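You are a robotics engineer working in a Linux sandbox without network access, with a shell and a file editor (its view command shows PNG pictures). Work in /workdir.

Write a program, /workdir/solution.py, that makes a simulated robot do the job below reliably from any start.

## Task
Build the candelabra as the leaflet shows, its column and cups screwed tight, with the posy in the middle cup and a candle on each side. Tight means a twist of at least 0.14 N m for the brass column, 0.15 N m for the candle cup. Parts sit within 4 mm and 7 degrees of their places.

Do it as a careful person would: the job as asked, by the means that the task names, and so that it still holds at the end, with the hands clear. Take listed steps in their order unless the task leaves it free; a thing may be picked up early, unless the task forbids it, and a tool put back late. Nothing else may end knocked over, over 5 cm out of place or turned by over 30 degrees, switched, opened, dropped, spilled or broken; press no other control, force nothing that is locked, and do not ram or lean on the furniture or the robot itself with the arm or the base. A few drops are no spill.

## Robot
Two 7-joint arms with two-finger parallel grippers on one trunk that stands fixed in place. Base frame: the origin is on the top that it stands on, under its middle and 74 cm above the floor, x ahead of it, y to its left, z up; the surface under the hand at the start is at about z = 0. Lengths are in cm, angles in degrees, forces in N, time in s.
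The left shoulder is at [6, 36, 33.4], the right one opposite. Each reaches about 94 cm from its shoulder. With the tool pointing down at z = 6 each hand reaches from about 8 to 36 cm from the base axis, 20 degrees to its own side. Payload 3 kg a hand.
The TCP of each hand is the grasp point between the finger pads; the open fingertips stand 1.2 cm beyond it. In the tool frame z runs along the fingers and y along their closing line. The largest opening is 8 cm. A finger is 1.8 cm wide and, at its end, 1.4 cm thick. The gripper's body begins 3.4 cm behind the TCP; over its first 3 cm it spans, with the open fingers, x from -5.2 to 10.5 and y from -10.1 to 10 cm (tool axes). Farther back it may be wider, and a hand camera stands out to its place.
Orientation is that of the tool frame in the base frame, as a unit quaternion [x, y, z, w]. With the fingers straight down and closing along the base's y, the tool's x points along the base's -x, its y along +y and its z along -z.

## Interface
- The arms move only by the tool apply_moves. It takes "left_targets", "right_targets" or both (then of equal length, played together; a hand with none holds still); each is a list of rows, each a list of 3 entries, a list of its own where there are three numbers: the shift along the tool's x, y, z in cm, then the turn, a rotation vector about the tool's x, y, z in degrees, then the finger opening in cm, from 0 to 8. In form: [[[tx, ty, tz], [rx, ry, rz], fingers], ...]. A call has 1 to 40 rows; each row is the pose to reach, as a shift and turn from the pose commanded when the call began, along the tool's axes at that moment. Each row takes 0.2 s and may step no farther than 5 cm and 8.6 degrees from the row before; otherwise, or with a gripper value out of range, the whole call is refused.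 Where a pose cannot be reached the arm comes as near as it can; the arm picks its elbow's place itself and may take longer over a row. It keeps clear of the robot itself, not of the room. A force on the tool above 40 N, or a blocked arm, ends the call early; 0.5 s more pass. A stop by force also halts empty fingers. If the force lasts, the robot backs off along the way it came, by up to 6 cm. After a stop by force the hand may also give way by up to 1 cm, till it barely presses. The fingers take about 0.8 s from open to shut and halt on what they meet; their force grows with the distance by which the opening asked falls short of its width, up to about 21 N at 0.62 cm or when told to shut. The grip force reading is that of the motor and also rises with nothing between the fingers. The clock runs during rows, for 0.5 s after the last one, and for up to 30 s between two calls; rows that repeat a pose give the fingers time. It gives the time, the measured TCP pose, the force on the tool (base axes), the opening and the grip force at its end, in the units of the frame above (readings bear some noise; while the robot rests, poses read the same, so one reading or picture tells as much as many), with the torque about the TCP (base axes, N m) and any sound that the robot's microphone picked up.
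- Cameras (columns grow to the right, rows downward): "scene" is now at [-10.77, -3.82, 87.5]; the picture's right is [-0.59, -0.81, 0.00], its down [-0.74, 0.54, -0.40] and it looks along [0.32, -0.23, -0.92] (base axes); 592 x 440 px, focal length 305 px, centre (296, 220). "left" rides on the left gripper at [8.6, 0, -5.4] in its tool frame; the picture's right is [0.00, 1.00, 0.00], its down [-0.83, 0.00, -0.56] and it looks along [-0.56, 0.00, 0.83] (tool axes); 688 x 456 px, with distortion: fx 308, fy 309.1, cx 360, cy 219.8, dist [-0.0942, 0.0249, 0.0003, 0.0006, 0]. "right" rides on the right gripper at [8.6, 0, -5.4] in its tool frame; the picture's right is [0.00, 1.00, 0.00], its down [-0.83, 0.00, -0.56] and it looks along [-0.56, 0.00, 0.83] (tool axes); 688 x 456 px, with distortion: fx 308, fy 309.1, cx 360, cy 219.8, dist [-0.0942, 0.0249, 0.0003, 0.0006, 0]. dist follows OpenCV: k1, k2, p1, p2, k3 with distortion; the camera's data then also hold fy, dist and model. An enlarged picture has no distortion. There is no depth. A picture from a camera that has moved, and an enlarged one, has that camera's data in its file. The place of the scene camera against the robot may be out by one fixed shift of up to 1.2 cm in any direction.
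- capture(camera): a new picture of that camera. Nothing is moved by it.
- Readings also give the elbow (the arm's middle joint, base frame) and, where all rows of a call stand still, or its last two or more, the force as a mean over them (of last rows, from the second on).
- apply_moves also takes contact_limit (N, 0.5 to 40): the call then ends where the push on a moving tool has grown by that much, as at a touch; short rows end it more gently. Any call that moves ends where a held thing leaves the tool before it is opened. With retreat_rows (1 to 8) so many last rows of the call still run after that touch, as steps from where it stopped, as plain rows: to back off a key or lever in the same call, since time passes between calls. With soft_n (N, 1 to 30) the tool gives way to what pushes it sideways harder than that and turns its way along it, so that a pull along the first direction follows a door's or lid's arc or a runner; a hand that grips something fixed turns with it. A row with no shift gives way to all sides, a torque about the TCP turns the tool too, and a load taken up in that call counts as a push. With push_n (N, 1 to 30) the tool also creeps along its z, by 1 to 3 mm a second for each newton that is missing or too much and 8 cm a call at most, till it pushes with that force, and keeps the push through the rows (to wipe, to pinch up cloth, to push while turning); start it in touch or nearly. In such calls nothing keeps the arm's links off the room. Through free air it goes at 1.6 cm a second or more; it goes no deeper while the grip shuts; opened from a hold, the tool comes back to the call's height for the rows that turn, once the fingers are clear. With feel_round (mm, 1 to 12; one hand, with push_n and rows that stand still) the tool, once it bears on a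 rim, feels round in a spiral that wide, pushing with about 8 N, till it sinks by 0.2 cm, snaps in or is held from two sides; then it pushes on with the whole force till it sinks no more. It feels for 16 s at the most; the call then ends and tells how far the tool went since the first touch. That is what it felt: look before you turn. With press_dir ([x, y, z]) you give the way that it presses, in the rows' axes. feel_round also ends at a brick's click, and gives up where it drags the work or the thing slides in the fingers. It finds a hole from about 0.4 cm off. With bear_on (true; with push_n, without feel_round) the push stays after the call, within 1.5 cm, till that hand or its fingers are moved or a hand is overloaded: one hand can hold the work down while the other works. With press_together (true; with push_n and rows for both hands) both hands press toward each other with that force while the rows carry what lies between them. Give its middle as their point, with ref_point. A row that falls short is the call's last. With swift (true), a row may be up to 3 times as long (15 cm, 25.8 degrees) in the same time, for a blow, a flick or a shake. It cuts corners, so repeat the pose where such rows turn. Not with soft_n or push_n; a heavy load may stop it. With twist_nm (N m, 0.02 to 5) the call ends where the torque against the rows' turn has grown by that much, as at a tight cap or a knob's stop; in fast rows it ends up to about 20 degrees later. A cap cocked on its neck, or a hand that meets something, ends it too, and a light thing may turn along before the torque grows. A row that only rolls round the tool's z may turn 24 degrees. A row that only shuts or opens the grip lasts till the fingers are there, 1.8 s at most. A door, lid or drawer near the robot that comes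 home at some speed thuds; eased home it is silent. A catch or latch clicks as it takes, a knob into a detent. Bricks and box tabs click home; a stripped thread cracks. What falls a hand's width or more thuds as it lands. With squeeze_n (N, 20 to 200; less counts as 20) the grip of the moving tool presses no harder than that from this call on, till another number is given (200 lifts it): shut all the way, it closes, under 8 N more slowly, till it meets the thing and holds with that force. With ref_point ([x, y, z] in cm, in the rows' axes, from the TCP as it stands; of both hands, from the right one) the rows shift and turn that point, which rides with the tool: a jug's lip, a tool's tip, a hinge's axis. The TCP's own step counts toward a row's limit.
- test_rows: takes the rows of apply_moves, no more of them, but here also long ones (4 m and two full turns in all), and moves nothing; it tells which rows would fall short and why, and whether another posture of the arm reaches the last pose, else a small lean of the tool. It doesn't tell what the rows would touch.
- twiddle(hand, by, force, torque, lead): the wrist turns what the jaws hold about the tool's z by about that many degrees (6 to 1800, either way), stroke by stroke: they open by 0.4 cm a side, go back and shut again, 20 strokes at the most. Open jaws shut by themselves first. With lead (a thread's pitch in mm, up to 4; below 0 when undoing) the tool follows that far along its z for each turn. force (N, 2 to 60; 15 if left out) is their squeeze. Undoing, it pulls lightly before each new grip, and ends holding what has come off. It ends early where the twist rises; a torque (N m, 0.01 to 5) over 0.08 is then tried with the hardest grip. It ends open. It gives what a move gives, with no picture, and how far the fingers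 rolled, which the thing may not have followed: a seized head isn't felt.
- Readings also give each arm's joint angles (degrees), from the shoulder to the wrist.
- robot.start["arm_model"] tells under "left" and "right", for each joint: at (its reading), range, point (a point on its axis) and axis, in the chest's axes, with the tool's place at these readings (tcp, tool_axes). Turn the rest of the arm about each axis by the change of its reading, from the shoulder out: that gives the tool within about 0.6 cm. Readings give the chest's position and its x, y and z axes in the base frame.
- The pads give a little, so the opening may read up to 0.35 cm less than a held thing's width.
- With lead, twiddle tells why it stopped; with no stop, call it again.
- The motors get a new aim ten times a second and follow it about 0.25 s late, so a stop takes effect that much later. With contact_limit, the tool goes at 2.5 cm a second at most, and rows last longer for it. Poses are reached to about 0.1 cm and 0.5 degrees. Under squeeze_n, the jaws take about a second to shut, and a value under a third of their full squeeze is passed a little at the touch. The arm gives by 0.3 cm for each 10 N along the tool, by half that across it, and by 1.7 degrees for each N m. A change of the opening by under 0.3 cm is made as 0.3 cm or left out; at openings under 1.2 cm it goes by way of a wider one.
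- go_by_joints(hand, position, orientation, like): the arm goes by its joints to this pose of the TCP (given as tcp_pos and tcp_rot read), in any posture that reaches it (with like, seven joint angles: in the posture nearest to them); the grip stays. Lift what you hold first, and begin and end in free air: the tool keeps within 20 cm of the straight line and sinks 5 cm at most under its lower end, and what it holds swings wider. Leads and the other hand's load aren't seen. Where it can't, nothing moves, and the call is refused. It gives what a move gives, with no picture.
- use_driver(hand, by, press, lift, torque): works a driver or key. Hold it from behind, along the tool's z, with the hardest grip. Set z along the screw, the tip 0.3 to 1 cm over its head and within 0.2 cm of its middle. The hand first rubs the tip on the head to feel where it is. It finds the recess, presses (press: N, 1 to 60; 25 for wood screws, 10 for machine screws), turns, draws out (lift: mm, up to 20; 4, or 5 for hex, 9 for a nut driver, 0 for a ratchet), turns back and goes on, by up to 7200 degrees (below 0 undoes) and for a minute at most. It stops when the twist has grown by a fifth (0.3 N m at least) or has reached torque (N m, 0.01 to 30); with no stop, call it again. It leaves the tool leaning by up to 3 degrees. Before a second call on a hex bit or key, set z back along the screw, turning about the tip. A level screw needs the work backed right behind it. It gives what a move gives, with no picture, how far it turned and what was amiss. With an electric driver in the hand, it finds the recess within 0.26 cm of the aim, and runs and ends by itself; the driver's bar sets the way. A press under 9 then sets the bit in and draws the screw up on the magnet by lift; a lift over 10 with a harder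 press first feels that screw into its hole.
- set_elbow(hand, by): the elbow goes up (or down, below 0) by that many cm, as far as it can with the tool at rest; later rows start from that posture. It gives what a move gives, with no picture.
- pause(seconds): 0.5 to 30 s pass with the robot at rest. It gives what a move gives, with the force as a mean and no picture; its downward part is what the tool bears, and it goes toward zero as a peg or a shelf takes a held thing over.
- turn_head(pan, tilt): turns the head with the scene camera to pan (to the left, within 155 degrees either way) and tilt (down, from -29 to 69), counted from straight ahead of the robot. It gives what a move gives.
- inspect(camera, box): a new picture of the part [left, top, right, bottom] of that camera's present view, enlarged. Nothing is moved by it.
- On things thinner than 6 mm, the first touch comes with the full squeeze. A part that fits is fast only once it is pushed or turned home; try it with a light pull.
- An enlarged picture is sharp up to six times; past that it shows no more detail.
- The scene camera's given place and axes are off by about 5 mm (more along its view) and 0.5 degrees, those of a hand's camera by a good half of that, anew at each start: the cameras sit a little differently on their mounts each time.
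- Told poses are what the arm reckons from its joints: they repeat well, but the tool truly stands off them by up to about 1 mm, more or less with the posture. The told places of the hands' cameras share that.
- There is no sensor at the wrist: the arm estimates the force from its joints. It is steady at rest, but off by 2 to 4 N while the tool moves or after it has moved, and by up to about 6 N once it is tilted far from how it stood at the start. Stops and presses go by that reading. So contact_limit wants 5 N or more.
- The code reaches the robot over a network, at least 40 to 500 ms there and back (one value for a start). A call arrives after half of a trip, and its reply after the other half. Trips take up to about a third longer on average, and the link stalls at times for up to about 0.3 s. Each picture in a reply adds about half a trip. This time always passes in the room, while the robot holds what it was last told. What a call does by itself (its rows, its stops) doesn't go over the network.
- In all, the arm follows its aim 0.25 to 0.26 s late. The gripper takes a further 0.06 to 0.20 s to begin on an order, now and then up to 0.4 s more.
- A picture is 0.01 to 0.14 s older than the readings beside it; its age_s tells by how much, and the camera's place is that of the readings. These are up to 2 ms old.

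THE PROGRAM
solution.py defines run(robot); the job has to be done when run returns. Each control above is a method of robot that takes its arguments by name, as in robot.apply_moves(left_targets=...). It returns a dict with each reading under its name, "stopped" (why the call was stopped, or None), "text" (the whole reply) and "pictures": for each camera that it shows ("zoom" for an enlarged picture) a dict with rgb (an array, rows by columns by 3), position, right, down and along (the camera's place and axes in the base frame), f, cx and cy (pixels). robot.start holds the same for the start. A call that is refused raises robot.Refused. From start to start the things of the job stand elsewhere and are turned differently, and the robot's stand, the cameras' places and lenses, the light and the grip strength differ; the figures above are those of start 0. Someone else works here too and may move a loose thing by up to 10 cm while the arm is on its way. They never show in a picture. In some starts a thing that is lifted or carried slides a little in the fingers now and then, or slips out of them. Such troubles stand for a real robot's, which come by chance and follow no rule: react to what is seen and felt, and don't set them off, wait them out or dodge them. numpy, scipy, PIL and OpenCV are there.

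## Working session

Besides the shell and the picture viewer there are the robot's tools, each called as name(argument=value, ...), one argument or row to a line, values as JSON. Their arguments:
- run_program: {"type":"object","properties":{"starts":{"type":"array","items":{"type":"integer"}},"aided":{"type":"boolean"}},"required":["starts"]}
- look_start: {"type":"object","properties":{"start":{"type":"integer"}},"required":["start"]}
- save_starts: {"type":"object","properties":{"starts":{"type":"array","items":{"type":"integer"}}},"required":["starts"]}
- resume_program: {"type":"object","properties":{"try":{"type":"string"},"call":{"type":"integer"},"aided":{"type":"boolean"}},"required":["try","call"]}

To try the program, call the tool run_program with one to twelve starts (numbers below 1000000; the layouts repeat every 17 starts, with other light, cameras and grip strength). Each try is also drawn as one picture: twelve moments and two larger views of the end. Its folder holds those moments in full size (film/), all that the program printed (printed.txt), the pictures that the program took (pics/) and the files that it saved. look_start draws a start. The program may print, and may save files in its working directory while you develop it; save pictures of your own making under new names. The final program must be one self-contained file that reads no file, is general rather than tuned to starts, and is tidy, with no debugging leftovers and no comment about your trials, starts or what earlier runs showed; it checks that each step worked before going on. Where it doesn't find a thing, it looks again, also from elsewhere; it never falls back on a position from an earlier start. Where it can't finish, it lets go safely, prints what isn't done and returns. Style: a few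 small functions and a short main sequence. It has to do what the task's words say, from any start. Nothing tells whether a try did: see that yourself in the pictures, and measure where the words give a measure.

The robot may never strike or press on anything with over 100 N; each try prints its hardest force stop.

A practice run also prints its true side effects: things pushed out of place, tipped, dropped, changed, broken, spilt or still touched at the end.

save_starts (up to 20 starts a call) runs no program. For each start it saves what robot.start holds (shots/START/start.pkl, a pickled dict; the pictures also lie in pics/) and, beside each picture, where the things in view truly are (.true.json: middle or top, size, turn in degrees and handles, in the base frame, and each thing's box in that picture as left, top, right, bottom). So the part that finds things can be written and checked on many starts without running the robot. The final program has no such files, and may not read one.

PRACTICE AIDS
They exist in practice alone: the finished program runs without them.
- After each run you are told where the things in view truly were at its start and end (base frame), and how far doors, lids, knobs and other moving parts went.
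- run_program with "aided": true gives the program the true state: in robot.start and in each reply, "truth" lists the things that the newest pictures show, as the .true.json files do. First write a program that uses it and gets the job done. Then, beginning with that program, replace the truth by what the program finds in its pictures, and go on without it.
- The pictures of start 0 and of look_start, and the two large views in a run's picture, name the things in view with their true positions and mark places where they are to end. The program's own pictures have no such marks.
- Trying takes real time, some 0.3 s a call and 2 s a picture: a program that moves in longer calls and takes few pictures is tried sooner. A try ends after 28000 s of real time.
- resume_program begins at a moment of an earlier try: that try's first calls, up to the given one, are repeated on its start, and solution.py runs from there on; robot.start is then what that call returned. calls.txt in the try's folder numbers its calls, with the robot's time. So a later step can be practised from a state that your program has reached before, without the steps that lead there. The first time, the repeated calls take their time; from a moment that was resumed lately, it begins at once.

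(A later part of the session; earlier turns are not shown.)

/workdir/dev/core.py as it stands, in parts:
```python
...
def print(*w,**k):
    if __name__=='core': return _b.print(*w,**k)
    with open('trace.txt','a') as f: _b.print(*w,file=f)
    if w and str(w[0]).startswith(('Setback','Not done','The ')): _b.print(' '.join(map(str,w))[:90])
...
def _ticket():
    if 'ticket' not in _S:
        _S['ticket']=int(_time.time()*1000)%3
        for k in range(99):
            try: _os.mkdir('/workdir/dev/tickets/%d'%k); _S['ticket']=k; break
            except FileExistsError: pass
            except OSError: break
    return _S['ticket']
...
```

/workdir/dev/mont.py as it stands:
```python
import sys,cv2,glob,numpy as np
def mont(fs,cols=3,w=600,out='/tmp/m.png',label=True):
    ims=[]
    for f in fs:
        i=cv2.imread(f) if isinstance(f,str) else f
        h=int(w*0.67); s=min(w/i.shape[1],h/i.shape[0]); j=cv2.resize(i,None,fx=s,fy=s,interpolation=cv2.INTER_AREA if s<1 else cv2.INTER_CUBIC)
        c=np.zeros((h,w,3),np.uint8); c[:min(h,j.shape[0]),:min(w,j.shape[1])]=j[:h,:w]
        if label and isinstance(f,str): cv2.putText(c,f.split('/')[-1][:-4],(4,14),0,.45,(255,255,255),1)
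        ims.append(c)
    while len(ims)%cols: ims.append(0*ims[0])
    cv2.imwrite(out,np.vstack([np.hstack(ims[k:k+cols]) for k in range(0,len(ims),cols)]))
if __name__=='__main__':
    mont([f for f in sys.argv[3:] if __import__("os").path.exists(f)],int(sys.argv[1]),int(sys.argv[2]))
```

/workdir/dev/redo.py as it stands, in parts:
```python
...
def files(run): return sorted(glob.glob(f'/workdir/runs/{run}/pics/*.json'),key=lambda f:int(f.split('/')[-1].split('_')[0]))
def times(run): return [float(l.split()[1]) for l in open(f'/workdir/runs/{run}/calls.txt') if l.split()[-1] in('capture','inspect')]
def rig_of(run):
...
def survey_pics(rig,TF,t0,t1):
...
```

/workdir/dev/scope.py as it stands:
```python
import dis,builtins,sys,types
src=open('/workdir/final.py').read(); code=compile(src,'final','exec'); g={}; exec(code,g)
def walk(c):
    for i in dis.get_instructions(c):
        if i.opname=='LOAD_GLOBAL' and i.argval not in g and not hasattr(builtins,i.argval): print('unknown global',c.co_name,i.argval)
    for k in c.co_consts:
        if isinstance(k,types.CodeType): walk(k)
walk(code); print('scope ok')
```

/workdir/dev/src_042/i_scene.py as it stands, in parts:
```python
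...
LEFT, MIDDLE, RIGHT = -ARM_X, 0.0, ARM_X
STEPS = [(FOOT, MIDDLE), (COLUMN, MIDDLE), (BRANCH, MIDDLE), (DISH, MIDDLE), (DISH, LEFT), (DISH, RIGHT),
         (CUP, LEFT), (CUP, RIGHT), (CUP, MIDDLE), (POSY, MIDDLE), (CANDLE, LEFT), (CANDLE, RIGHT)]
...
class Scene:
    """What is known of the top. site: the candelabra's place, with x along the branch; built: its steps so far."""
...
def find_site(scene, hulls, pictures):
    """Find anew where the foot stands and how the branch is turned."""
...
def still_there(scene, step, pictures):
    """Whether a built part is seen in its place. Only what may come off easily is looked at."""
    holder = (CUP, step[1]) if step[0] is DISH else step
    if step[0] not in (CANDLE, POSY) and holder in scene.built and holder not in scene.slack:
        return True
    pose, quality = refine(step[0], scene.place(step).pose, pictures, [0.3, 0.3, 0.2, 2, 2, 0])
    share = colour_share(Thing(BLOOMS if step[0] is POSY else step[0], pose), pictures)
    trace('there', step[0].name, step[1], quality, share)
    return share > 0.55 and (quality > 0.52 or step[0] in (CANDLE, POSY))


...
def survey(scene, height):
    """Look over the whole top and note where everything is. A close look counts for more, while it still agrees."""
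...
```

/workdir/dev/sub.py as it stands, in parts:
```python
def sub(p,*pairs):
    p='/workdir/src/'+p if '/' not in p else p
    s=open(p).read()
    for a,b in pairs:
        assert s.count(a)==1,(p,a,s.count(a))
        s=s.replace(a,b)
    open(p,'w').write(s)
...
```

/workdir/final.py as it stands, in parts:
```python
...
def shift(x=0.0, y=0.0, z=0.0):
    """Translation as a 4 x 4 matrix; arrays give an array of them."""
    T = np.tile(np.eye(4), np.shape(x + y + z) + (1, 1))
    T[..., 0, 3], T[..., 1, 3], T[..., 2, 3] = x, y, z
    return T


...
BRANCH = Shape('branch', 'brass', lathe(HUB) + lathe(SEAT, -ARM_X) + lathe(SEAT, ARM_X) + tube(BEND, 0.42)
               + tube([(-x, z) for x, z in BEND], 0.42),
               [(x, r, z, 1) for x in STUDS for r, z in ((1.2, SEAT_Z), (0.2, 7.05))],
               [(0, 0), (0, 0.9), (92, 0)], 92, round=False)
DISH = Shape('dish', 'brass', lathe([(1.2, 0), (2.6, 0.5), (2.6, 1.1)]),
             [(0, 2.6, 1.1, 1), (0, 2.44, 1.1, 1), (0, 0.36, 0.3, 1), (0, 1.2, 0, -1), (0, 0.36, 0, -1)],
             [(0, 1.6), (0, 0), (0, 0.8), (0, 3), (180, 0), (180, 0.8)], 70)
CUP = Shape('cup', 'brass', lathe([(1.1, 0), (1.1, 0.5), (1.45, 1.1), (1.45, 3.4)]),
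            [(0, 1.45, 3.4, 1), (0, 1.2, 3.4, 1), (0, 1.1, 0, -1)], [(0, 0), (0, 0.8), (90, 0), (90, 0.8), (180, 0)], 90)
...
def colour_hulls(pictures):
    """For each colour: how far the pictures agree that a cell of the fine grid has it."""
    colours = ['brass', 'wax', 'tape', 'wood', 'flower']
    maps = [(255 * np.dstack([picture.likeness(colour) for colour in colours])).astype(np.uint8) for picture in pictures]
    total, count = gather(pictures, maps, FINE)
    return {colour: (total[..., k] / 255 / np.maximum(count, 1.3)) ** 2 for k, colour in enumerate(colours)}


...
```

run_program(
  starts=[121,122,123,124,125,126,127,128,129,130],
)

```text
start 121: the program ran to its end; ended at 2435 s after 1317 calls; force stops 0; side effects: none; picture: runs/042_start121/film.png
truly, at the start (base frame, cm): candelabra foot middle [14.8, -1.5, 1.7], turned 132.0 degrees; candelabra branch middle [28.6, 2.4, 3.5], turned -92.0 degrees; drip dish middle [25.2, 24.1, 2.2], turned 94.0 degrees; drip dish middle [32.2, 24.6, 2.2], turned 94.0 degrees; drip dish middle [39.2, 25.1, 2.2], turned 94.0 degrees; short dinner candle middle [25.5, -26.5, 7.1], turned 118.0 degrees; short dinner candle middle [31.5, -23.2, 7.1], turned 118.0 degrees; taped posy middle [9.2, -17.9, 1.9], turned 113.0 degrees; brass column middle [3.5, 15.3, 1.4], turned -117.0 degrees; candle cup middle [13.9, 19.4, 1.7], turned -148.0 degrees; candle cup middle [16.6, 11.8, 1.7], turned -122.0 degrees; candle cup middle [40.8, 16.4, 2.5], turned -98.0 degrees; candelabra leaflet middle [56.2, 0.4, 13.3], turned -87.0 degrees; white rose middle [31.8, 41.0, 8.9], turned 90.0 degrees; red ranunculus middle [35.4, 47.0, 8.7], turned 90.0 degrees; purple rose middle [28.3, 47.0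, 8.9], turned 90.0 degrees
truly, at the end (base frame, cm): candelabra foot middle [15.0, -1.4, 1.7], turned 129.0 degrees; candelabra branch middle [15.0, -1.4, 11.0], turned -33.0 degrees; drip dish middle [7.6, 3.3, 14.0], turned -149.0 degrees; drip dish middle [22.3, -6.1, 14.0], turned 122.0 degrees; drip dish middle [15.0, -1.3, 14.0], turned 109.0 degrees; short dinner candle middle [7.6, 3.4, 21.1], turned 132.0 degrees; short dinner candle middle [22.3, -6.1, 21.1], turned 130.0 degrees; taped posy middle [15.0, -1.4, 19.6], turned -16.0 degrees; brass column middle [15.0, -1.4, 6.1], turned 74.0 degrees; candle cup middle [7.6, 3.4, 15.5], turned 91.0 degrees; candle cup middle [15.0, -1.4, 15.5], turned -12.0 degrees; candle cup middle [22.4, -6.1, 15.5], turned -107.0 degrees; yellow ranunculus middle [21.4, 47.0, 8.6], turned 90.0 degrees; purple rose middle [28.3, 47.0, 8.9], turned 90.0 degrees; pink dahlia middle [24.9, 41.0, 8.6], turned 90.0 degrees
76 s: moving the column with the right hand
Setback: the column is not where it was seen
200 s: moving the column with the right hand
269 s: moving the column with the right hand
309 s: fitting the column with the left hand
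518 s: fitting the branch with the left hand
552 s: fitting the dish with the left hand
598 s: fitting the dish with the left hand
642 s: fitting the dish with the right hand
714 s: fitting the cup with the left hand
888 s: moving the cup with the left hand
935 s: fitting the cup with the right hand
1196 s: moving the cup with the right hand
1244 s: fitting the cup with the left hand
1474 s: moving the posy with the right hand
1530 s: fitting the posy with the right hand
Setback: the posy does not go into its place
1821 s: fitting the posy with the right hand
Setback: the posy does not go into its place
2105 s: moving the posy with the right hand
2129 s: fitting the posy with the left hand
Setback: the posy is not in its place
2254 s: fitting the candle with the right hand
2308 s: fitting the candle with the right hand
The candelabra is built.

start 122: the program ran to its end; ended at 3223 s after 1721 calls; force stops 0; side effects: none; picture: runs/042_start122/film.png
truly, at the start (base frame, cm): candelabra foot middle [16.0, -13.1, 1.7], turned -172.0 degrees; candelabra branch middle [32.2, -4.9, 4.4], turned -79.0 degrees; drip dish middle [18.3, 26.9, 2.2], turned 78.0 degrees; drip dish middle [25.1, 25.4, 2.2], turned 78.0 degrees; drip dish middle [32.0, 24.0, 2.2], turned 78.0 degrees; short dinner candle middle [32.5, -29.6, 7.1], turned 120.0 degrees; short dinner candle middle [38.4, -26.2, 7.1], turned 120.0 degrees; taped posy middle [3.8, -19.7, 1.9], turned -86.0 degrees; brass column middle [17.2, 0.5, 1.4], turned -179.0 degrees; candle cup middle [16.9, 20.2, 2.5], turned 78.0 degrees; candle cup middle [21.0, 10.0, 1.7], turned -165.0 degrees; candle cup middle [30.6, 17.4, 2.5], turned 78.0 degrees; candelabra leaflet middle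 [51.5, 3.9, 13.3], turned -93.0 degrees; white rose middle [31.8, 36.0, 8.9], turned 90.0 degrees; red ranunculus middle [35.3, 42.0, 8.7], turned 90.0 degrees; candle holder block middle [32.5, -29.6, 1.5], turned -60.0 degrees
truly, at the end (base frame, cm): candelabra foot middle [24.9, -5.8, 1.7], turned -144.0 degrees; candelabra branch middle [24.9, -5.7, 11.0], turned -56.0 degrees; drip dish middle [19.9, 1.6, 14.0], turned 155.0 degrees; drip dish middle [29.8, -13.0, 14.0], turned -22.0 degrees; drip dish middle [24.8, -5.7, 14.0], turned 23.0 degrees; short dinner candle middle [19.9, 1.5, 21.1], turned 110.0 degrees; short dinner candle middle [29.8, -13.0, 21.1], turned 112.0 degrees; taped posy middle [24.9, -5.8, 19.6], turned -23.0 degrees; brass column middle [24.9, -5.8, 6.1], turned 147.0 degrees; candle cup middle [24.9, -5.7, 15.5], turned -136.0 degrees; candle cup middle [19.9, 1.5, 15.5], turned 129.0 degrees; candle cup middle [29.8, -13.0, 15.5], turned 20.0 degrees; yellow ranunculus middle [21.4, 42.0, 8.6], turned 90.0 degrees
78 s: fitting the foot with the left hand
152 s: moving the column with the left hand
166 s: moving the column with the left hand
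213 s: moving the column with the left hand
256 s: fitting the column with the left hand
563 s: fitting the branch with the left hand
598 s: fitting the dish with the left hand
637 s: fitting the dish with the right hand
713 s: fitting the dish with the right hand
768 s: fitting the cup with the right hand
938 s: fitting the cup with the right hand
1306 s: moving the cup with the right hand
1361 s: fitting the cup with the left hand
1595 s: pushing the posy with the left hand
1670 s: moving the posy with the right hand
Setback: no clear way for the right arm
1833 s: moving the posy with the right hand
1861 s: fitting the posy with the left hand
1935 s: fitting the candle with the right hand
1983 s: fitting the candle with the right hand
Setback: the candle is not in its place
2098 s: pushing the candle with the right hand
2158 s: fitting the candle with the right hand
Setback: the cup is not where it was seen
2282 s: fitting the candle with the right hand
Setback: the candle is not in its place
2390 s: pushing the candle with the right hand
2442 s: moving the candle with the left hand
2532 s: fitting the candle with the right hand
Setback: the cup is not where it was seen
2716 s: fitting the candle with the right hand
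Setback: the cup is not where it was seen
2807 s: moving the candle with the right hand
2834 s: fitting the candle with the right hand
Setback: the cup is not where it was seen
2950 s: fitting the candle with the right hand
Setback: the cup is not where it was seen
3053 s: moving the candle with the right hand
3079 s: fitting the candle with the right hand
The candelabra is built.

start 123: the program ran to its end; ended at 2463 s after 1154 calls; force stops 0; side effects: none; picture: runs/042_start123/film.png
truly, at the start (base frame, cm): candelabra foot middle [19.6, -28.7, 1.7], turned -14.0 degrees; candelabra branch middle [30.5, -35.7, 1.3], turned -91.0 degrees; drip dish middle [24.6, -5.4, 2.2], turned 88.0 degrees; drip dish middle [31.6, -5.7, 2.2], turned 88.0 degrees; drip dish middle [38.6, -5.9, 2.2], turned 88.0 degrees; short dinner candle middle [21.7, -61.8, 7.1], turned 105.0 degrees; short dinner candle middle [28.2, -60.0, 7.1], turned 105.0 degrees; taped posy middle [7.2, -50.0, 1.9], turned 75.0 degrees; brass column middle [27.3, -47.9, 1.4], turned 168.0 degrees; candle cup middle [5.5, -22.8, 1.7], turned 34.0 degrees; candle cup middle [31.3, -12.5, 2.5], turned 88.0 degrees; candle cup middle [38.3, -12.7, 2.5], turned 88.0 degrees; candle holder block middle [21.7, -61.8, 1.5], turned -75.0 degrees; candelabra leaflet middle [53.9, -25.7, 13.3], turned -90.0 degrees; white rose middle [31.8, 6.0, 8.9], turned 90.0 degrees; red ranunculus middle [35.4, 12.0, 8.7], turned 90.0 degrees
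truly, at the end (base frame, cm): candelabra foot middle [39.1, -25.4, 1.7], turned 98.0 degrees; candelabra branch middle [36.2, -24.4, 4.7], turned 78.0 degrees; drip dish middle [13.0, -13.5, 0.6], turned 135.0 degrees; drip dish middle [28.1, -45.1, 0.6], turned 29.0 degrees; drip dish middle [42.0, -21.7, 1.6], turned 55.0 degrees; short dinner candle middle [21.7, -61.8, 7.1], turned 105.0 degrees; short dinner candle middle [28.2, -60.0, 7.1], turned 105.0 degrees; taped posy middle [7.2, -50.0, 1.9], turned 75.0 degrees; brass column middle [39.1, -25.4, 6.1], turned 175.0 degrees; candle cup middle [5.5, -22.8, 1.7], turned 34.0 degrees; candle cup middle [31.3, -12.5, 2.5], turned 88.0 degrees; candle cup middle [38.3, -12.7, 2.5], turned 88.0 degrees
77 s: fitting the foot with the left hand
164 s: moving the column with the right hand
237 s: moving the column with the right hand
279 s: fitting the column with the right hand
469 s: fitting the branch with the left hand
Setback: the branch is not in its place
655 s: fitting the dish with the right hand
Setback: the dish is not in its place
796 s: fitting the dish with the right hand
Setback: the seat is not where it was seen
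932 s: fitting the dish with the right hand
Setback: the seat is not where it was seen
1039 s: moving the dish with the right hand
1072 s: fitting the dish with the left hand
Setback: the seat is not where it was seen
1217 s: fitting the dish with the left hand
Setback: the seat is not where it was seen
1358 s: moving the dish with the left hand
1406 s: fitting the dish with the left hand
Setback: the seat is not where it was seen
1529 s: fitting the dish with the left hand
Setback: the seat is not where it was seen
1657 s: moving the dish with the left hand
1722 s: fitting the dish with the right hand
Setback: the seat is not where it was seen
1861 s: fitting the dish with the right hand
Setback: the seat is not where it was seen
1968 s: moving the dish with the right hand
2028 s: fitting the dish with the right hand
Setback: the seat is not where it was seen
2170 s: fitting the dish with the right hand
Setback: the seat is not where it was seen
2279 s: moving the dish with the right hand
2323 s: fitting the dish with the left hand
Setback: the seat is not where it was seen
2412 s: moving the dish with the left hand
Not done: a dish is not in place; a dish is not in place; a dish is not in place; a cup is not in place; a cup is not in place; a cup is not in place; a posy is not in place; a candle is not in place; a candle is not in place

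start 124: the program ran to its end; ended at 1558 s after 976 calls; force stops 1, the hardest at 40 N; side effects: none; picture: runs/042_start124/film.png
truly, at the start (base frame, cm): candelabra foot middle [15.4, -6.0, 1.7], turned -89.0 degrees; candelabra branch middle [42.4, -1.0, 1.3], turned 87.0 degrees; drip dish middle [25.7, 36.6, 2.2], turned 87.0 degrees; drip dish middle [32.7, 36.2, 2.2], turned 87.0 degrees; drip dish middle [39.7, 35.9, 2.2], turned 87.0 degrees; short dinner candle middle [23.8, -17.6, 7.1], turned 84.0 degrees; short dinner candle middle [30.5, -18.3, 7.1], turned 84.0 degrees; taped posy middle [14.8, 8.0, 1.9], turned -76.0 degrees; brass column middle [14.3, 15.9, 1.4], turned 2.0 degrees; candle cup middle [15.0, 24.6, 1.7], turned 46.0 degrees; candle cup middle [25.9, 4.7, 1.7], turned -29.0 degrees; candle cup middle [39.3, 29.1, 2.5], turned 87.0 degrees; candelabra leaflet middle [56.1, 2.2, 13.3], turned -96.0 degrees; red ranunculus middle [35.4, 52.0, 8.7], turned 90.0 degrees; white rose middle [31.8, 46.0, 8.9], turned 90.0 degrees; purple rose middle [28.3, 52.0, 8.9], turned 90.0 degrees
truly, at the end (base frame, cm): candelabra foot middle [41.8, -20.4, 1.7], turned 164.0 degrees; candelabra branch middle [41.8, -20.4, 11.0], turned 101.0 degrees; drip dish middle [40.1, -11.9, 14.0], turned -51.0 degrees; drip dish middle [43.6, -29.0, 14.0], turned 140.0 degrees; drip dish middle [41.9, -20.5, 14.0], turned -55.0 degrees; short dinner candle middle [43.6, -29.1, 21.1], turned -55.0 degrees; short dinner candle middle [40.1, -11.8, 21.1], turned 104.0 degrees; taped posy middle [41.9, -20.5, 19.6], turned 11.0 degrees; brass column middle [41.8, -20.4, 6.1], turned -1.0 degrees; candle cup middle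 [41.8, -20.4, 15.5], turned 5.0 degrees; candle cup middle [43.6, -29.1, 15.5], turned -67.0 degrees; candle cup middle [40.1, -11.8, 15.5], turned 21.0 degrees; yellow ranunculus middle [21.4, 52.0, 8.6], turned 90.0 degrees; purple rose middle [28.3, 52.0, 8.9], turned 90.0 degrees; pink dahlia middle [24.9, 46.0, 8.6], turned 90.0 degrees
truly, parts that move: brown carton left top flap turns from 90 (shut) to 0 (open) degrees: 0 at the start, 0 to 0 on the way, 0 at the end
68 s: fitting the foot with the right hand
125 s: moving the column with the right hand
169 s: fitting the column with the right hand
335 s: moving the branch with the right hand
370 s: moving the branch with the left hand
417 s: moving the branch with the left hand
479 s: fitting the branch with the right hand
555 s: fitting the dish with the left hand
631 s: fitting the dish with the right hand
692 s: fitting the dish with the left hand
741 s: fitting the cup with the right hand
905 s: fitting the cup with the left hand
1071 s: moving the cup with the left hand
1101 s: fitting the cup with the right hand
1330 s: fitting the posy with the right hand
1383 s: fitting the candle with the right hand
1425 s: fitting the candle with the left hand
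1445 s: fitting the candle with the left hand
The candelabra is built.

start 125: the program ran to its end; ended at 1935 s after 1062 calls; force stops 0; side effects: none; picture: runs/042_start125/film.png
truly, at the start (base frame, cm): candelabra foot middle [12.3, 7.0, 1.7], turned -89.0 degrees; candelabra branch middle [28.4, 0.8, 1.3], turned -86.0 degrees; drip dish middle [22.7, 34.6, 2.2], turned 99.0 degrees; drip dish middle [29.6, 35.7, 2.2], turned 99.0 degrees; drip dish middle [36.6, 36.8, 2.2], turned 99.0 degrees; short dinner candle middle [20.2, -21.2, 7.1], turned 52.0 degrees; short dinner candle middle [25.6, -25.5, 7.1], turned 52.0 degrees; taped posy middle [18.2, -11.9, 1.9], turned -118.0 degrees; brass column middle [27.1, 17.3, 1.4], turned -146.0 degrees; candle cup middle [23.8, 27.9, 2.5], turned 99.0 degrees; candle cup middle [30.7, 29.0, 2.5], turned 99.0 degrees; candle cup middle [37.6, 30.1, 2.5], turned 99.0 degrees; candelabra leaflet middle [55.3, 4.1, 13.3], turned -88.0 degrees; red ranunculus middle [35.4, 52.0, 8.7], turned 90.0 degrees; white rose middle [31.8, 46.0, 8.9], turned 90.0 degrees; purple rose middle [28.3, 52.0, 8.9], turned 90.0 degrees
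truly, at the end (base frame, cm): candelabra foot middle [35.5, 8.9, 1.7], turned 177.0 degrees; candelabra branch middle [26.4, 13.0, 1.3], turned -122.0 degrees; drip dish middle [22.1, -1.5, 0.6], turned 124.0 degrees; drip dish middle [27.0, -7.6, 0.6], turned 155.0 degrees; drip dish middle [41.3, -18.0, 0.6], turned 169.0 degrees; short dinner candle middle [20.2, -21.2, 7.1], turned 52.0 degrees; short dinner candle middle [25.6, -25.5, 7.1], turned 52.0 degrees; taped posy middle [18.2, -11.9, 1.9], turned -118.0 degrees; brass column middle [35.5, 8.9, 6.1], turned -33.0 degrees; candle cup middle [23.8, 27.9, 2.5], turned 99.0 degrees; candle cup middle [30.7, 29.0, 2.5], turned 99.0 degrees; candle cup middle [37.6, 30.0, 2.5], turned 100.0 degrees; yellow ranunculus middle [21.4, 52.0, 8.6], turned 90.0 degrees; purple rose middle [28.3, 52.0, 8.9], turned 90.0 degrees; pink dahlia middle [24.9, 46.0, 8.6], turned 90.0 degrees
truly, parts that move: brown carton left wall turns from 90 (shut) to 0 (open) degrees: 2 at the start, 2 to 2 on the way, 2 at the end; brown carton left top flap turns from 90 (shut) to 0 (open) degrees: 0 at the start, 0 to 0 on the way, 0 at the end; brown carton left bottom flap turns from 90 (shut) to 0 (open) degrees: 0 at the start, 0 to 0 on the way, 0 at the end
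67 s: fitting the foot with the right hand
123 s: moving the column with the right hand
165 s: fitting the column with the right hand
308 s: fitting the branch with the right hand
Setback: the branch is not in its place
415 s: fitting the dish with the left hand
Setback: the dish could not be gripped
512 s: fitting the dish with the right hand
Setback: the seat is not where it was seen
644 s: fitting the dish with the right hand
Setback: the seat is not where it was seen
746 s: moving the dish with the right hand
781 s: fitting the dish with the left hand
Setback: the seat is not where it was seen
898 s: fitting the dish with the left hand
Setback: the seat is not where it was seen
997 s: moving the dish with the left hand
1034 s: fitting the dish with the right hand
Setback: the seat is not where it was seen
1146 s: fitting the dish with the right hand
Setback: the seat is not where it was seen
1237 s: moving the dish with the right hand
1292 s: fitting the dish with the left hand
Setback: the seat is not where it was seen
1412 s: fitting the dish with the left hand
Setback: the seat is not where it was seen
1510 s: moving the dish with the left hand
1554 s: fitting the dish with the right hand
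Setback: the seat is not where it was seen
1683 s: fitting the dish with the right hand
Setback: the seat is not where it was seen
1780 s: moving the dish with the right hand
1814 s: pushing the dish with the left hand
1879 s: fitting the dish with the left hand
Setback: the seat is not where it was seen
1911 s: moving the dish with the left hand
Not done: a dish is not in place; a dish is not in place; a dish is not in place; a cup is not in place; a cup is not in place; a cup is not in place; a posy is not in place; a candle is not in place; a candle is not in place

start 126: the program ran to its end; ended at 1724 s after 963 calls; force stops 0; side effects: none; picture: runs/042_start126/film.png
truly, at the start (base frame, cm): candelabra foot middle [24.3, 0.5, 1.7], turned 170.0 degrees; candelabra branch middle [31.0, 14.0, 3.5], turned -159.0 degrees; drip dish middle [25.5, 35.7, 2.2], turned 69.0 degrees; drip dish middle [32.0, 33.2, 2.2], turned 69.0 degrees; drip dish middle [38.6, 30.7, 2.2], turned 69.0 degrees; short dinner candle middle [16.5, -11.7, 7.1], turned 93.0 degrees; short dinner candle middle [23.3, -11.4, 7.1], turned 93.0 degrees; taped posy middle [5.8, -12.8, 4.7], turned -106.0 degrees; brass column middle [11.3, -2.3, 1.4], turned 112.0 degrees; candle cup middle [3.9, 19.9, 1.7], turned 119.0 degrees; candle cup middle [29.6, 26.8, 2.5], turned 69.0 degrees; candle cup middle [36.2, 24.3, 2.5], turned 69.0 degrees; red ranunculus middle [35.3, 52.0, 8.7], turned 90.0 degrees; white rose middle [31.8, 46.0, 8.9], turned 90.0 degrees; purple rose middle [28.3, 52.0, 8.9], turned 90.0 degrees; pink dahlia middle [24.8, 46.0, 8.6], turned 90.0 degrees
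truly, at the end (base frame, cm): candelabra foot middle [24.3, 1.5, 1.7], turned 166.0 degrees; candelabra branch middle [24.4, 1.5, 11.0], turned 149.0 degrees; drip dish middle [16.8, 5.9, 14.0], turned 6.0 degrees; drip dish middle [31.9, -3.0, 14.0], turned 24.0 degrees; drip dish middle [24.3, 1.5, 14.0], turned -7.0 degrees; short dinner candle middle [16.9, 6.0, 21.1], turned 151.0 degrees; short dinner candle middle [31.9, -3.1, 21.1], turned 163.0 degrees; taped posy middle [24.4, 1.5, 19.6], turned -55.0 degrees; brass column middle [24.3, 1.5, 6.1], turned -90.0 degrees; candle cup middle [24.4, 1.5, 15.5], turned -172.0 degrees; candle cup middle [16.8, 6.0, 15.5], turned 120.0 degrees; candle cup middle [31.9, -3.0, 15.5], turned 103.0 degrees; yellow ranunculus middle [21.3, 52.0, 8.6], turned 90.0 degrees; purple rose middle [28.3, 52.0, 8.9], turned 90.0 degrees; pink dahlia middle [24.8, 46.0, 8.6], turned 90.0 degrees
truly, parts that move: brown carton left top flap turns from 90 (shut) to 0 (open) degrees: 0 at the start, 0 to 0 on the way, 0 at the end; brown carton left wall turns from 90 (shut) to 0 (open) degrees: 2 at the start, 2 to 2 on the way, 2 at the end; brown carton left bottom flap turns from 90 (shut) to 0 (open) degrees: 0 at the start, 0 to 0 on the way, 0 at the end
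76 s: moving the column with the right hand
133 s: moving the column with the right hand
166 s: fitting the column with the left hand
362 s: fitting the branch with the left hand
392 s: fitting the dish with the left hand
434 s: fitting the dish with the right hand
496 s: fitting the dish with the right hand
Setback: no clear way for the right arm
574 s: fitting the dish with the left hand
650 s: fitting the cup with the left hand
812 s: fitting the cup with the right hand
1021 s: moving the cup with the right hand
1075 s: fitting the cup with the left hand
1290 s: moving the posy with the right hand
Setback: the posy could not be gripped
1449 s: fitting the posy with the right hand
1550 s: fitting the candle with the right hand
1591 s: fitting the candle with the right hand
The candelabra is built.

start 127: the program ran to its end; ended at 1457 s after 868 calls; force stops 0; side effects: none; picture: runs/042_start127/film.png
truly, at the start (base frame, cm): candelabra foot middle [16.8, -4.0, 1.7], turned 5.0 degrees; candelabra branch middle [43.0, 9.8, 3.5], turned 93.0 degrees; drip dish middle [23.1, 36.0, 2.2], turned 78.0 degrees; drip dish middle [29.9, 34.5, 2.2], turned 78.0 degrees; drip dish middle [36.7, 33.0, 2.2], turned 78.0 degrees; short dinner candle middle [32.4, -16.9, 7.1], turned 77.0 degrees; short dinner candle middle [39.0, -18.4, 7.1], turned 77.0 degrees; taped posy middle [9.8, -21.3, 1.9], turned 29.0 degrees; brass column middle [27.7, 10.4, 1.4], turned -104.0 degrees; candle cup middle [22.4, 18.2, 1.7], turned 64.0 degrees; candle cup middle [26.7, -2.1, 1.7], turned -29.0 degrees; candle cup middle [35.3, 26.4, 2.5], turned 78.0 degrees; candelabra leaflet middle [57.1, -1.4, 13.3], turned -88.0 degrees; red ranunculus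 middle [35.3, 52.0, 8.7], turned 90.0 degrees; white rose middle [31.8, 46.0, 8.9], turned 90.0 degrees; candle holder block middle [32.4, -16.9, 1.5], turned -103.0 degrees
truly, at the end (base frame, cm): candelabra foot middle [16.2, -3.0, 1.7], turned -1.0 degrees; candelabra branch middle [16.2, -3.0, 11.0], turned -68.0 degrees; drip dish middle [12.9, 5.1, 14.0], turned 144.0 degrees; drip dish middle [19.4, -11.1, 14.0], turned 84.0 degrees; drip dish middle [16.1, -3.0, 14.0], turned 55.0 degrees; short dinner candle middle [12.9, 5.2, 21.1], turned 125.0 degrees; short dinner candle middle [19.4, -11.2, 21.1], turned 117.0 degrees; taped posy middle [16.2, -3.0, 19.6], turned -113.0 degrees; brass column middle [16.2, -3.0, 6.1], turned 90.0 degrees; candle cup middle [13.0, 5.2, 15.5], turned 122.0 degrees; candle cup middle [19.4, -11.2, 15.5], turned 33.0 degrees; candle cup middle [16.2, -3.0, 15.5], turned -27.0 degrees; yellow ranunculus middle [21.3, 52.0, 8.6], turned 90.0 degrees; purple rose middle [28.3, 52.0, 8.9], turned 90.0 degrees; pink dahlia middle [24.8, 46.0, 8.6], turned 90.0 degrees
truly, parts that move: brown carton left top flap turns from 90 (shut) to 0 (open) degrees: 0 at the start, 0 to 0 on the way, 0 at the end; brown carton left wall turns from 90 (shut) to 0 (open) degrees: 2 at the start, 2 to 2 on the way, 2 at the end
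72 s: moving the column with the right hand
131 s: moving the column with the right hand
177 s: fitting the column with the right hand
382 s: fitting the branch with the right hand
416 s: fitting the dish with the left hand
467 s: fitting the dish with the left hand
506 s: fitting the dish with the right hand
569 s: fitting the cup with the left hand
754 s: fitting the cup with the right hand
936 s: fitting the cup with the left hand
1151 s: moving the posy with the left hand
1233 s: fitting the posy with the right hand
1304 s: fitting the candle with the right hand
1347 s: fitting the candle with the right hand
The candelabra is built.

start 128: the program ran to its end; ended at 1841 s after 940 calls; force stops 0; side effects: none; picture: runs/042_start128/film.png
truly, at the start (base frame, cm): candelabra foot middle [23.1, 10.2, 1.7], turned 106.0 degrees; candelabra branch middle [36.0, 1.1, 4.4], turned -107.0 degrees; drip dish middle [22.6, 30.9, 2.2], turned 88.0 degrees; drip dish middle [29.6, 30.6, 2.2], turned 88.0 degrees; drip dish middle [36.6, 30.3, 2.2], turned 88.0 degrees; short dinner candle middle [17.9, -16.2, 7.1], turned 98.0 degrees; short dinner candle middle [24.7, -15.3, 7.1], turned 98.0 degrees; taped posy middle [26.0, -29.6, 1.9], turned -131.0 degrees; brass column middle [8.0, 0.3, 1.4], turned 97.0 degrees; candle cup middle [15.8, 23.5, 1.4], turned 92.0 degrees; candle cup middle [29.3, 23.8, 2.5], turned 88.0 degrees; candle cup middle [36.3, 23.5, 2.5], turned 88.0 degrees; red ranunculus middle [35.4, 52.0, 8.7], turned 90.0 degrees; white rose middle [31.8, 46.0, 8.9], turned 90.0 degrees; purple rose middle [28.3, 52.0, 8.9], turned 90.0 degrees; pink dahlia middle [24.9, 46.0, 8.6], turned 90.0 degrees
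truly, at the end (base frame, cm): candelabra foot middle [21.7, 11.7, 1.7], turned 92.0 degrees; candelabra branch middle [21.7, 11.7, 11.0], turned -174.0 degrees; drip dish middle [30.5, 12.6, 14.0], turned 78.0 degrees; drip dish middle [21.7, 11.7, 14.0], turned 80.0 degrees; drip dish middle [12.9, 10.8, 14.0], turned 169.0 degrees; short dinner candle middle [30.5, 12.6, 21.1], turned 87.0 degrees; short dinner candle middle [13.0, 10.8, 21.1], turned -10.0 degrees; taped posy middle [21.7, 11.7, 19.6], turned -136.0 degrees; brass column middle [21.7, 11.7, 6.1], turned -76.0 degrees; candle cup middle [21.7, 11.7, 15.5], turned -33.0 degrees; candle cup middle [30.5, 12.6, 15.5], turned 81.0 degrees; candle cup middle [13.0, 10.8, 15.5], turned 103.0 degrees; yellow ranunculus middle [21.4, 52.0, 8.6], turned 90.0 degrees; purple rose middle [28.3, 52.0, 8.9], turned 90.0 degrees; pink dahlia middle [24.9, 46.0, 8.6], turned 90.0 degrees
truly, parts that move: brown carton left top flap turns from 90 (shut) to 0 (open) degrees: 0 at the start, 0 to 0 on the way, 0 at the end
82 s: pushing the column with the right hand
Setback: the column is not where it was seen
201 s: moving the column with the left hand
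286 s: moving the column with the right hand
342 s: fitting the column with the right hand
550 s: fitting the branch with the right hand
585 s: fitting the dish with the right hand
640 s: fitting the dish with the right hand
700 s: fitting the dish with the right hand
754 s: fitting the cup with the right hand
939 s: fitting the cup with the right hand
1154 s: moving the cup with the left hand
1201 s: moving the cup with the right hand
1298 s: moving the cup with the right hand
1354 s: fitting the cup with the right hand
1588 s: fitting the posy with the left hand
1652 s: fitting the candle with the left hand
1694 s: fitting the candle with the left hand
The candelabra is built.

start 129: the program ran to its end; ended at 1809 s after 951 calls; force stops 0; side effects: none; picture: runs/042_start129/film.png
truly, at the start (base frame, cm): candelabra foot middle [23.5, 6.8, 1.7], turned -176.0 degrees; candelabra branch middle [36.1, 5.9, 4.4], turned -93.0 degrees; drip dish middle [25.7, 30.2, 2.2], turned 88.0 degrees; drip dish middle [32.7, 30.0, 2.2], turned 88.0 degrees; drip dish middle [39.7, 29.8, 2.2], turned 88.0 degrees; short dinner candle middle [30.9, -14.9, 7.1], turned 92.0 degrees; short dinner candle middle [37.7, -14.7, 7.1], turned 92.0 degrees; taped posy middle [9.2, 4.9, 1.9], turned 94.0 degrees; brass column middle [10.7, -6.4, 1.4], turned -172.0 degrees; candle cup middle [9.6, 23.0, 1.7], turned 31.0 degrees; candle cup middle [31.2, 23.1, 2.5], turned 65.0 degrees; candle cup middle [39.5, 23.0, 2.5], turned 88.0 degrees; red ranunculus middle [35.3, 52.0, 8.7], turned 90.0 degrees; white rose middle [31.8, 46.0, 8.9], turned 90.0 degrees; candelabra leaflet middle [57.4, 8.0, 13.3], turned -97.0 degrees; purple rose middle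 [28.3, 52.0, 8.9], turned 90.0 degrees
truly, at the end (base frame, cm): candelabra foot middle [23.4, 7.0, 1.7], turned 177.0 degrees; candelabra branch middle [23.4, 7.0, 11.0], turned -113.0 degrees; drip dish middle [26.9, 15.0, 14.0], turned 66.0 degrees; drip dish middle [20.0, -1.0, 14.0], turned 51.0 degrees; drip dish middle [23.5, 7.0, 14.0], turned 66.0 degrees; short dinner candle middle [26.9, 15.1, 21.1], turned 38.0 degrees; short dinner candle middle [20.0, -1.0, 21.1], turned -7.0 degrees; taped posy middle [23.4, 7.0, 19.6], turned -64.0 degrees; brass column middle [23.4, 7.0, 6.1], turned 94.0 degrees; candle cup middle [23.4, 7.0, 15.5], turned 118.0 degrees; candle cup middle [26.9, 15.1, 15.5], turned -9.0 degrees; candle cup middle [20.0, -1.1, 15.5], turned 58.0 degrees; yellow ranunculus middle [21.3, 52.0, 8.6], turned 90.0 degrees; purple rose middle [28.3, 52.0, 8.9], turned 90.0 degrees; pink dahlia middle [24.8, 46.0, 8.6], turned 90.0 degrees
truly, parts that move: brown carton left top flap turns from 90 (shut) to 0 (open) degrees: 0 at the start, 0 to 0 on the way, 0 at the end
80 s: moving the column with the left hand
150 s: moving the column with the right hand
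207 s: fitting the column with the left hand
427 s: fitting the branch with the right hand
476 s: fitting the dish with the left hand
536 s: fitting the dish with the left hand
583 s: fitting the dish with the right hand
655 s: fitting the cup with the left hand
872 s: fitting the cup with the right hand
1077 s: moving the cup with the left hand
1145 s: fitting the cup with the right hand
1398 s: moving the posy with the right hand
Setback: the posy could not be gripped
1510 s: moving the posy with the left hand
1581 s: fitting the posy with the left hand
1635 s: fitting the candle with the left hand
1674 s: fitting the candle with the left hand
The candelabra is built.

start 130: the program ran to its end; ended at 1430 s after 947 calls; force stops 0; side effects: none; picture: runs/042_start130/film.png
truly, at the start (base frame, cm): candelabra foot middle [15.3, 1.7, 1.7], turned -13.0 degrees; candelabra branch middle [35.9, -0.9, 4.4], turned -124.0 degrees; drip dish middle [21.7, 37.0, 2.2], turned 74.0 degrees; drip dish middle [28.4, 35.1, 2.2], turned 74.0 degrees; drip dish middle [35.2, 33.1, 2.2], turned 74.0 degrees; short dinner candle middle [25.6, -17.1, 7.1], turned 76.0 degrees; short dinner candle middle [32.2, -18.8, 7.1], turned 76.0 degrees; taped posy middle [12.0, -16.5, 1.9], turned 167.0 degrees; brass column middle [13.0, 15.0, 1.4], turned 60.0 degrees; candle cup middle [19.8, 30.5, 2.5], turned 74.0 degrees; candle cup middle [25.7, 27.8, 2.5], turned 163.0 degrees; candle cup middle [34.9, 26.1, 2.5], turned -97.0 degrees; white rose middle [31.8, 46.0, 8.9], turned 90.0 degrees; red ranunculus middle [35.4, 52.0, 8.7], turned 90.0 degrees; pink dahlia middle [24.9, 46.0, 8.6], turned 90.0 degrees; purple rose middle [28.3, 52.0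, 8.9], turned 90.0 degrees
truly, at the end (base frame, cm): candelabra foot middle [27.7, 3.9, 1.7], turned 32.0 degrees; candelabra branch middle [27.6, 3.9, 11.0], turned -148.0 degrees; drip dish middle [35.0, 8.6, 14.0], turned -54.0 degrees; drip dish middle [20.3, -0.8, 14.0], turned 62.0 degrees; drip dish middle [27.6, 4.0, 14.0], turned 108.0 degrees; short dinner candle middle [35.1, 8.6, 21.1], turned 32.0 degrees; short dinner candle middle [20.3, -0.8, 21.1], turned -39.0 degrees; taped posy middle [27.6, 3.9, 19.6], turned -177.0 degrees; brass column middle [27.7, 3.9, 6.1], turned -16.0 degrees; candle cup middle [20.2, -0.8, 15.5], turned 117.0 degrees; candle cup middle [27.6, 3.9, 15.5], turned 102.0 degrees; candle cup middle [35.1, 8.6, 15.5], turned -83.0 degrees; yellow ranunculus middle [21.4, 52.0, 8.6], turned 90.0 degrees; purple rose middle [28.3, 52.0, 8.9], turned 90.0 degrees; pink dahlia middle [24.9, 46.0, 8.6], turned 90.0 degrees
61 s: fitting the foot with the right hand
114 s: moving the column with the right hand
159 s: fitting the column with the right hand
336 s: fitting the branch with the right hand
366 s: fitting the dish with the right hand
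414 s: fitting the dish with the left hand
460 s: moving the cup with the right hand
537 s: moving the dish with the right hand
620 s: fitting the dish with the right hand
666 s: fitting the cup with the right hand
844 s: fitting the cup with the right hand
1045 s: fitting the cup with the right hand
1224 s: fitting the posy with the left hand
1281 s: fitting the candle with the left hand
1320 s: fitting the candle with the left hand
The candelabra is built.
```

```bash
cd /workdir; for r in "123 469 560" "125 308 365"; do set -- $r; echo == $r; awk -v a=$2 -v b=$3 '$2>a && $2<b {printf "%s@%s:%s ", $1, $2, substr($4,1,5)}' runs/042_start$1/calls.txt; echo; done; cat > /tmp/l.py <<'E'
from redo import *
for run,a,b in(('042_start123',469,560),('042_start125',308,365)):
    T=times(run)
    for t,f in zip(T,files(run)[-len(T):]):
        if a<t<b and 'zoom' in f: print(t,f[:-4]+'png')
E
./py /tmp/l.py | tee /tmp/f.txt; python3 dev/mont.py 4 390 $(cut -d' ' -f2 /tmp/f.txt); for r in runs/042_start*; do echo $r $(stat -c %y $r/solution.py | cut -c12-19) $(stat -c %y $r | cut -c12-19) $(stat -c %y $r/film.png | cut -c12-19); done
```

```text
== 123 469 560
248@474.4:go_by 249@476.6:go_by 250@478.9:go_by 251@481.8:go_by 252@483.8:go_by 253@486.0:go_by 254@488.4:go_by 255@490.1:go_by 256@492.6:go_by 257@493.8:apply 258@494.2:inspe 259@495.8:apply 260@499.8:apply 261@501.2:apply 262@502.5:apply 263@511.2:go_by 264@512.9:go_by 265@515.4:go_by 266@517.0:go_by 267@519.1:go_by 268@521.6:go_by 269@523.6:go_by 270@526.3:go_by 271@528.4:go_by 272@530.4:go_by 273@532.4:go_by 274@535.4:go_by 275@538.1:go_by 276@540.3:go_by 277@542.6:go_by 278@545.6:go_by 279@547.7:go_by 280@549.8:go_by 281@551.4:go_by 282@551.7:inspe 283@556.7:apply 284@557.0:inspe 285@558.0:inspe 
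== 125 308 365
207@308.1:inspe 208@311.9:go_by 209@313.7:go_by 210@315.1:go_by 211@316.3:apply 212@316.4:inspe 213@317.2:apply 214@320.4:apply 215@321.4:apply 216@322.1:apply 217@324.9:go_by 218@326.3:go_by 219@328.2:go_by 220@330.0:go_by 221@331.8:go_by 222@332.9:go_by 223@333.0:inspe 224@336.6:apply 225@336.6:inspe 226@336.8:inspe 227@340.3:apply 228@341.4:apply 229@348.8:apply 230@349.9:apply 231@351.5:apply 232@351.6:inspe 233@353.1:inspe 234@356.0:apply 235@358.3:go_by 236@360.4:go_by 237@363.0:go_by 
494.2 /workdir/runs/042_start123/pics/298_zoom.png
551.7 /workdir/runs/042_start123/pics/324_zoom.png
557.0 /workdir/runs/042_start123/pics/326_zoom.png
558.0 /workdir/runs/042_start123/pics/327_zoom.png
308.1 /workdir/runs/042_start125/pics/238_zoom.png
316.4 /workdir/runs/042_start125/pics/243_zoom.png
333.0 /workdir/runs/042_start125/pics/255_zoom.png
336.6 /workdir/runs/042_start125/pics/257_zoom.png
336.8 /workdir/runs/042_start125/pics/258_zoom.png
351.6 /workdir/runs/042_start125/pics/265_zoom.png
353.1 /workdir/runs/042_start125/pics/266_zoom.png
runs/042_start121 01:58:05 03:20:59 00:00:00
runs/042_start122 01:57:43 03:47:31 00:00:00
runs/042_start123 01:57:44 03:17:06 00:00:00
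runs/042_start124 01:58:02 02:51:56 00:00:00
runs/042_start125 01:57:43 03:10:00 00:00:00
runs/042_start126 01:58:18 02:53:51 00:00:00
runs/042_start127 01:58:04 02:48:36 00:00:00
runs/042_start128 01:58:21 02:59:23 00:00:00
runs/042_start129 01:57:44 02:57:05 00:00:00
runs/042_start130 01:58:04 02:51:23 00:00:00
```

View /tmp/m.png

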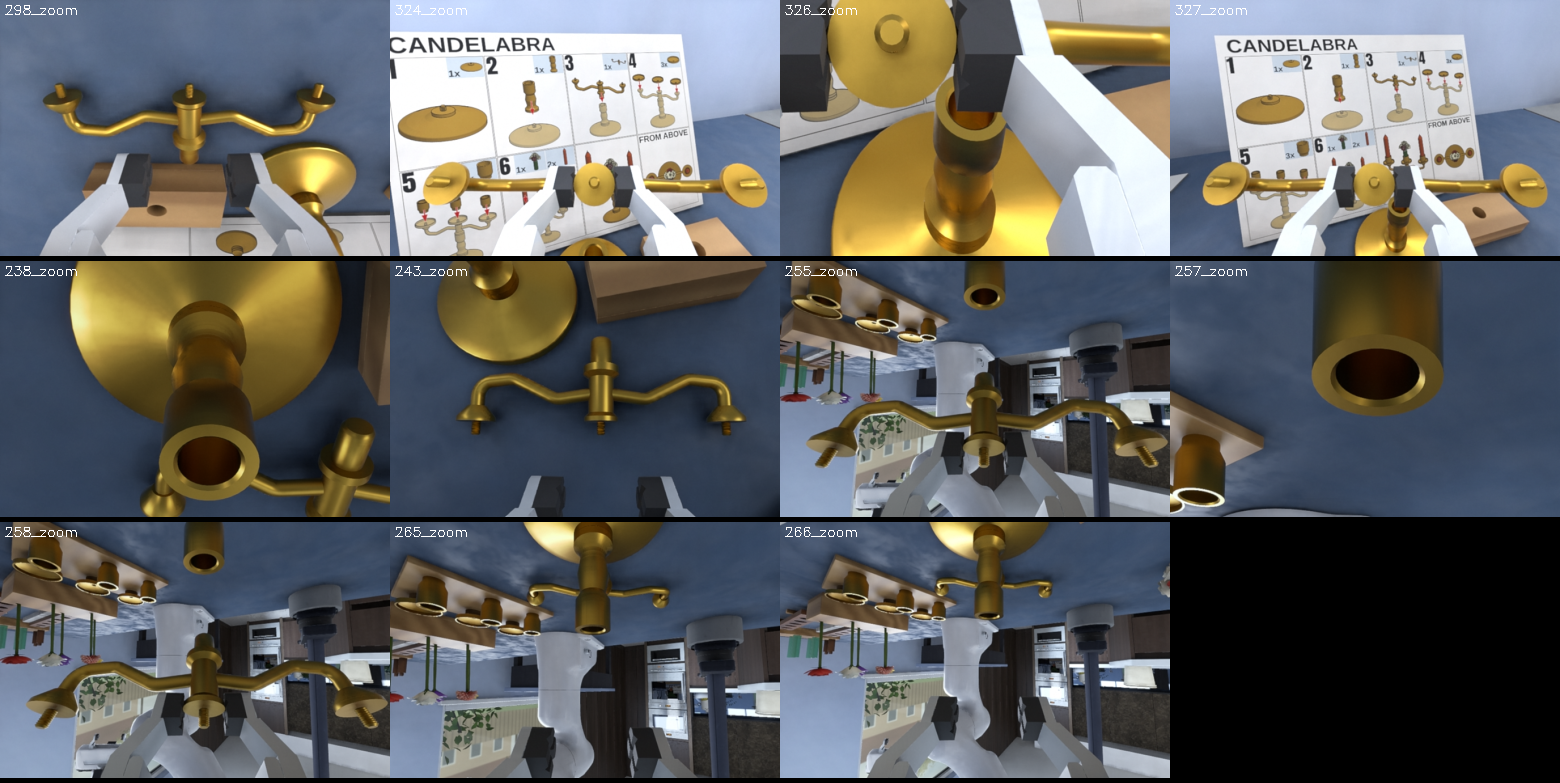

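```bash
cd /workdir; cat > /tmp/e.py <<'E'
import sys; sys.path.insert(0,'/workdir/dev')
from sub import *
sub('i_scene.py',
('''    holder = (CUP, step[1]) if step[0] is DISH else step
''','''    holder = {DISH: (CUP, step[1]), BRANCH: (DISH, MIDDLE)}.get(step[0], step)
'''))
E
python3 /tmp/e.py; ./build; cat > /tmp/r6.py <<'E'
from redo import *
import sys,time
C={'125':('042_start125',356,416,(35.5,8.9)),'123':('042_start123',585,656,(39.1,-25.4)),'126':('042_start126',510,575,(24.3,1.5)),'118':('041_start118',560,621,(14.2,2)),'111':('041_start111',670,735,(24.7,14.5))}
for k in sys.argv[1:]:
    run,a,b,xy=C[k]
    core.trace=lambda *w:print(k,*w,flush=True) if w[0] in('survey','there') else None
    rig,TF=rig_of(run); P=survey_pics(rig,TF,a,b); core.overview=lambda rig,h:P
    sc=Scene(rig,None,[],[],STEPS[:3],shift(*xy))
    if k in('125','123'):
        survey(sc,50); print(k,len(P),'built',len(sc.built),flush=True)
    else:
        find_site(sc,colour_hulls(P),P); print(k,len(P),still_there(sc,STEPS[2],P),flush=True)
E
(timeout 80 ./py /tmp/r6.py 125 123 > /tmp/o6.txt 2>&1 &); timeout 80 ./py /tmp/r6.py 118 126 111; sleep 5; cat /tmp/o6.txt; python3 dev/strip.py; python3 dev/scope.py; diff final.py solution.py
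```

```text
118 there branch 0.0 0.703030303030303 0.9016837872251469
118 10 True
126 there branch 0.0 0.566947207345065 0.858471077849795
126 10 True
111 there branch 0.0 0.6347424042272127 0.9212033565580033
111 10 True
125 there branch 0.0 0.33590308370044053 0.4742033985845329
125 survey 0.0 [('branch', 26.2, 13.0, 1.3, 92), ('dish', 22.6, 34.5, 2.1, 0), ('dish', 29.5, 35.7, 2.1, 0), ('dish', 29.5, 35.7, 1.9, 7), ('cup', 30.5, 28.8, 2.5, 0), ('cup', 23.6, 27.8, 2.5, 0), ('cup', 37.6, 30.3, 2.5, 0), ('candle', 20.0, -21.2, 7.1, 0), ('candle', 25.4, -25.4, 7.1, 0), ('posy', 18.1, -11.9, 2.0, 78)]
125 10 built 2
unknown: []
unused: []
2247 lines; longest 124 ; DEV/trace left: 0
scope ok
1259c1259
<     holder = {DISH: (CUP, step[1]), BRANCH: (DISH, MIDDLE)}.get(step[0], step)
---
>     holder = (CUP, step[1]) if step[0] is DISH else step
```

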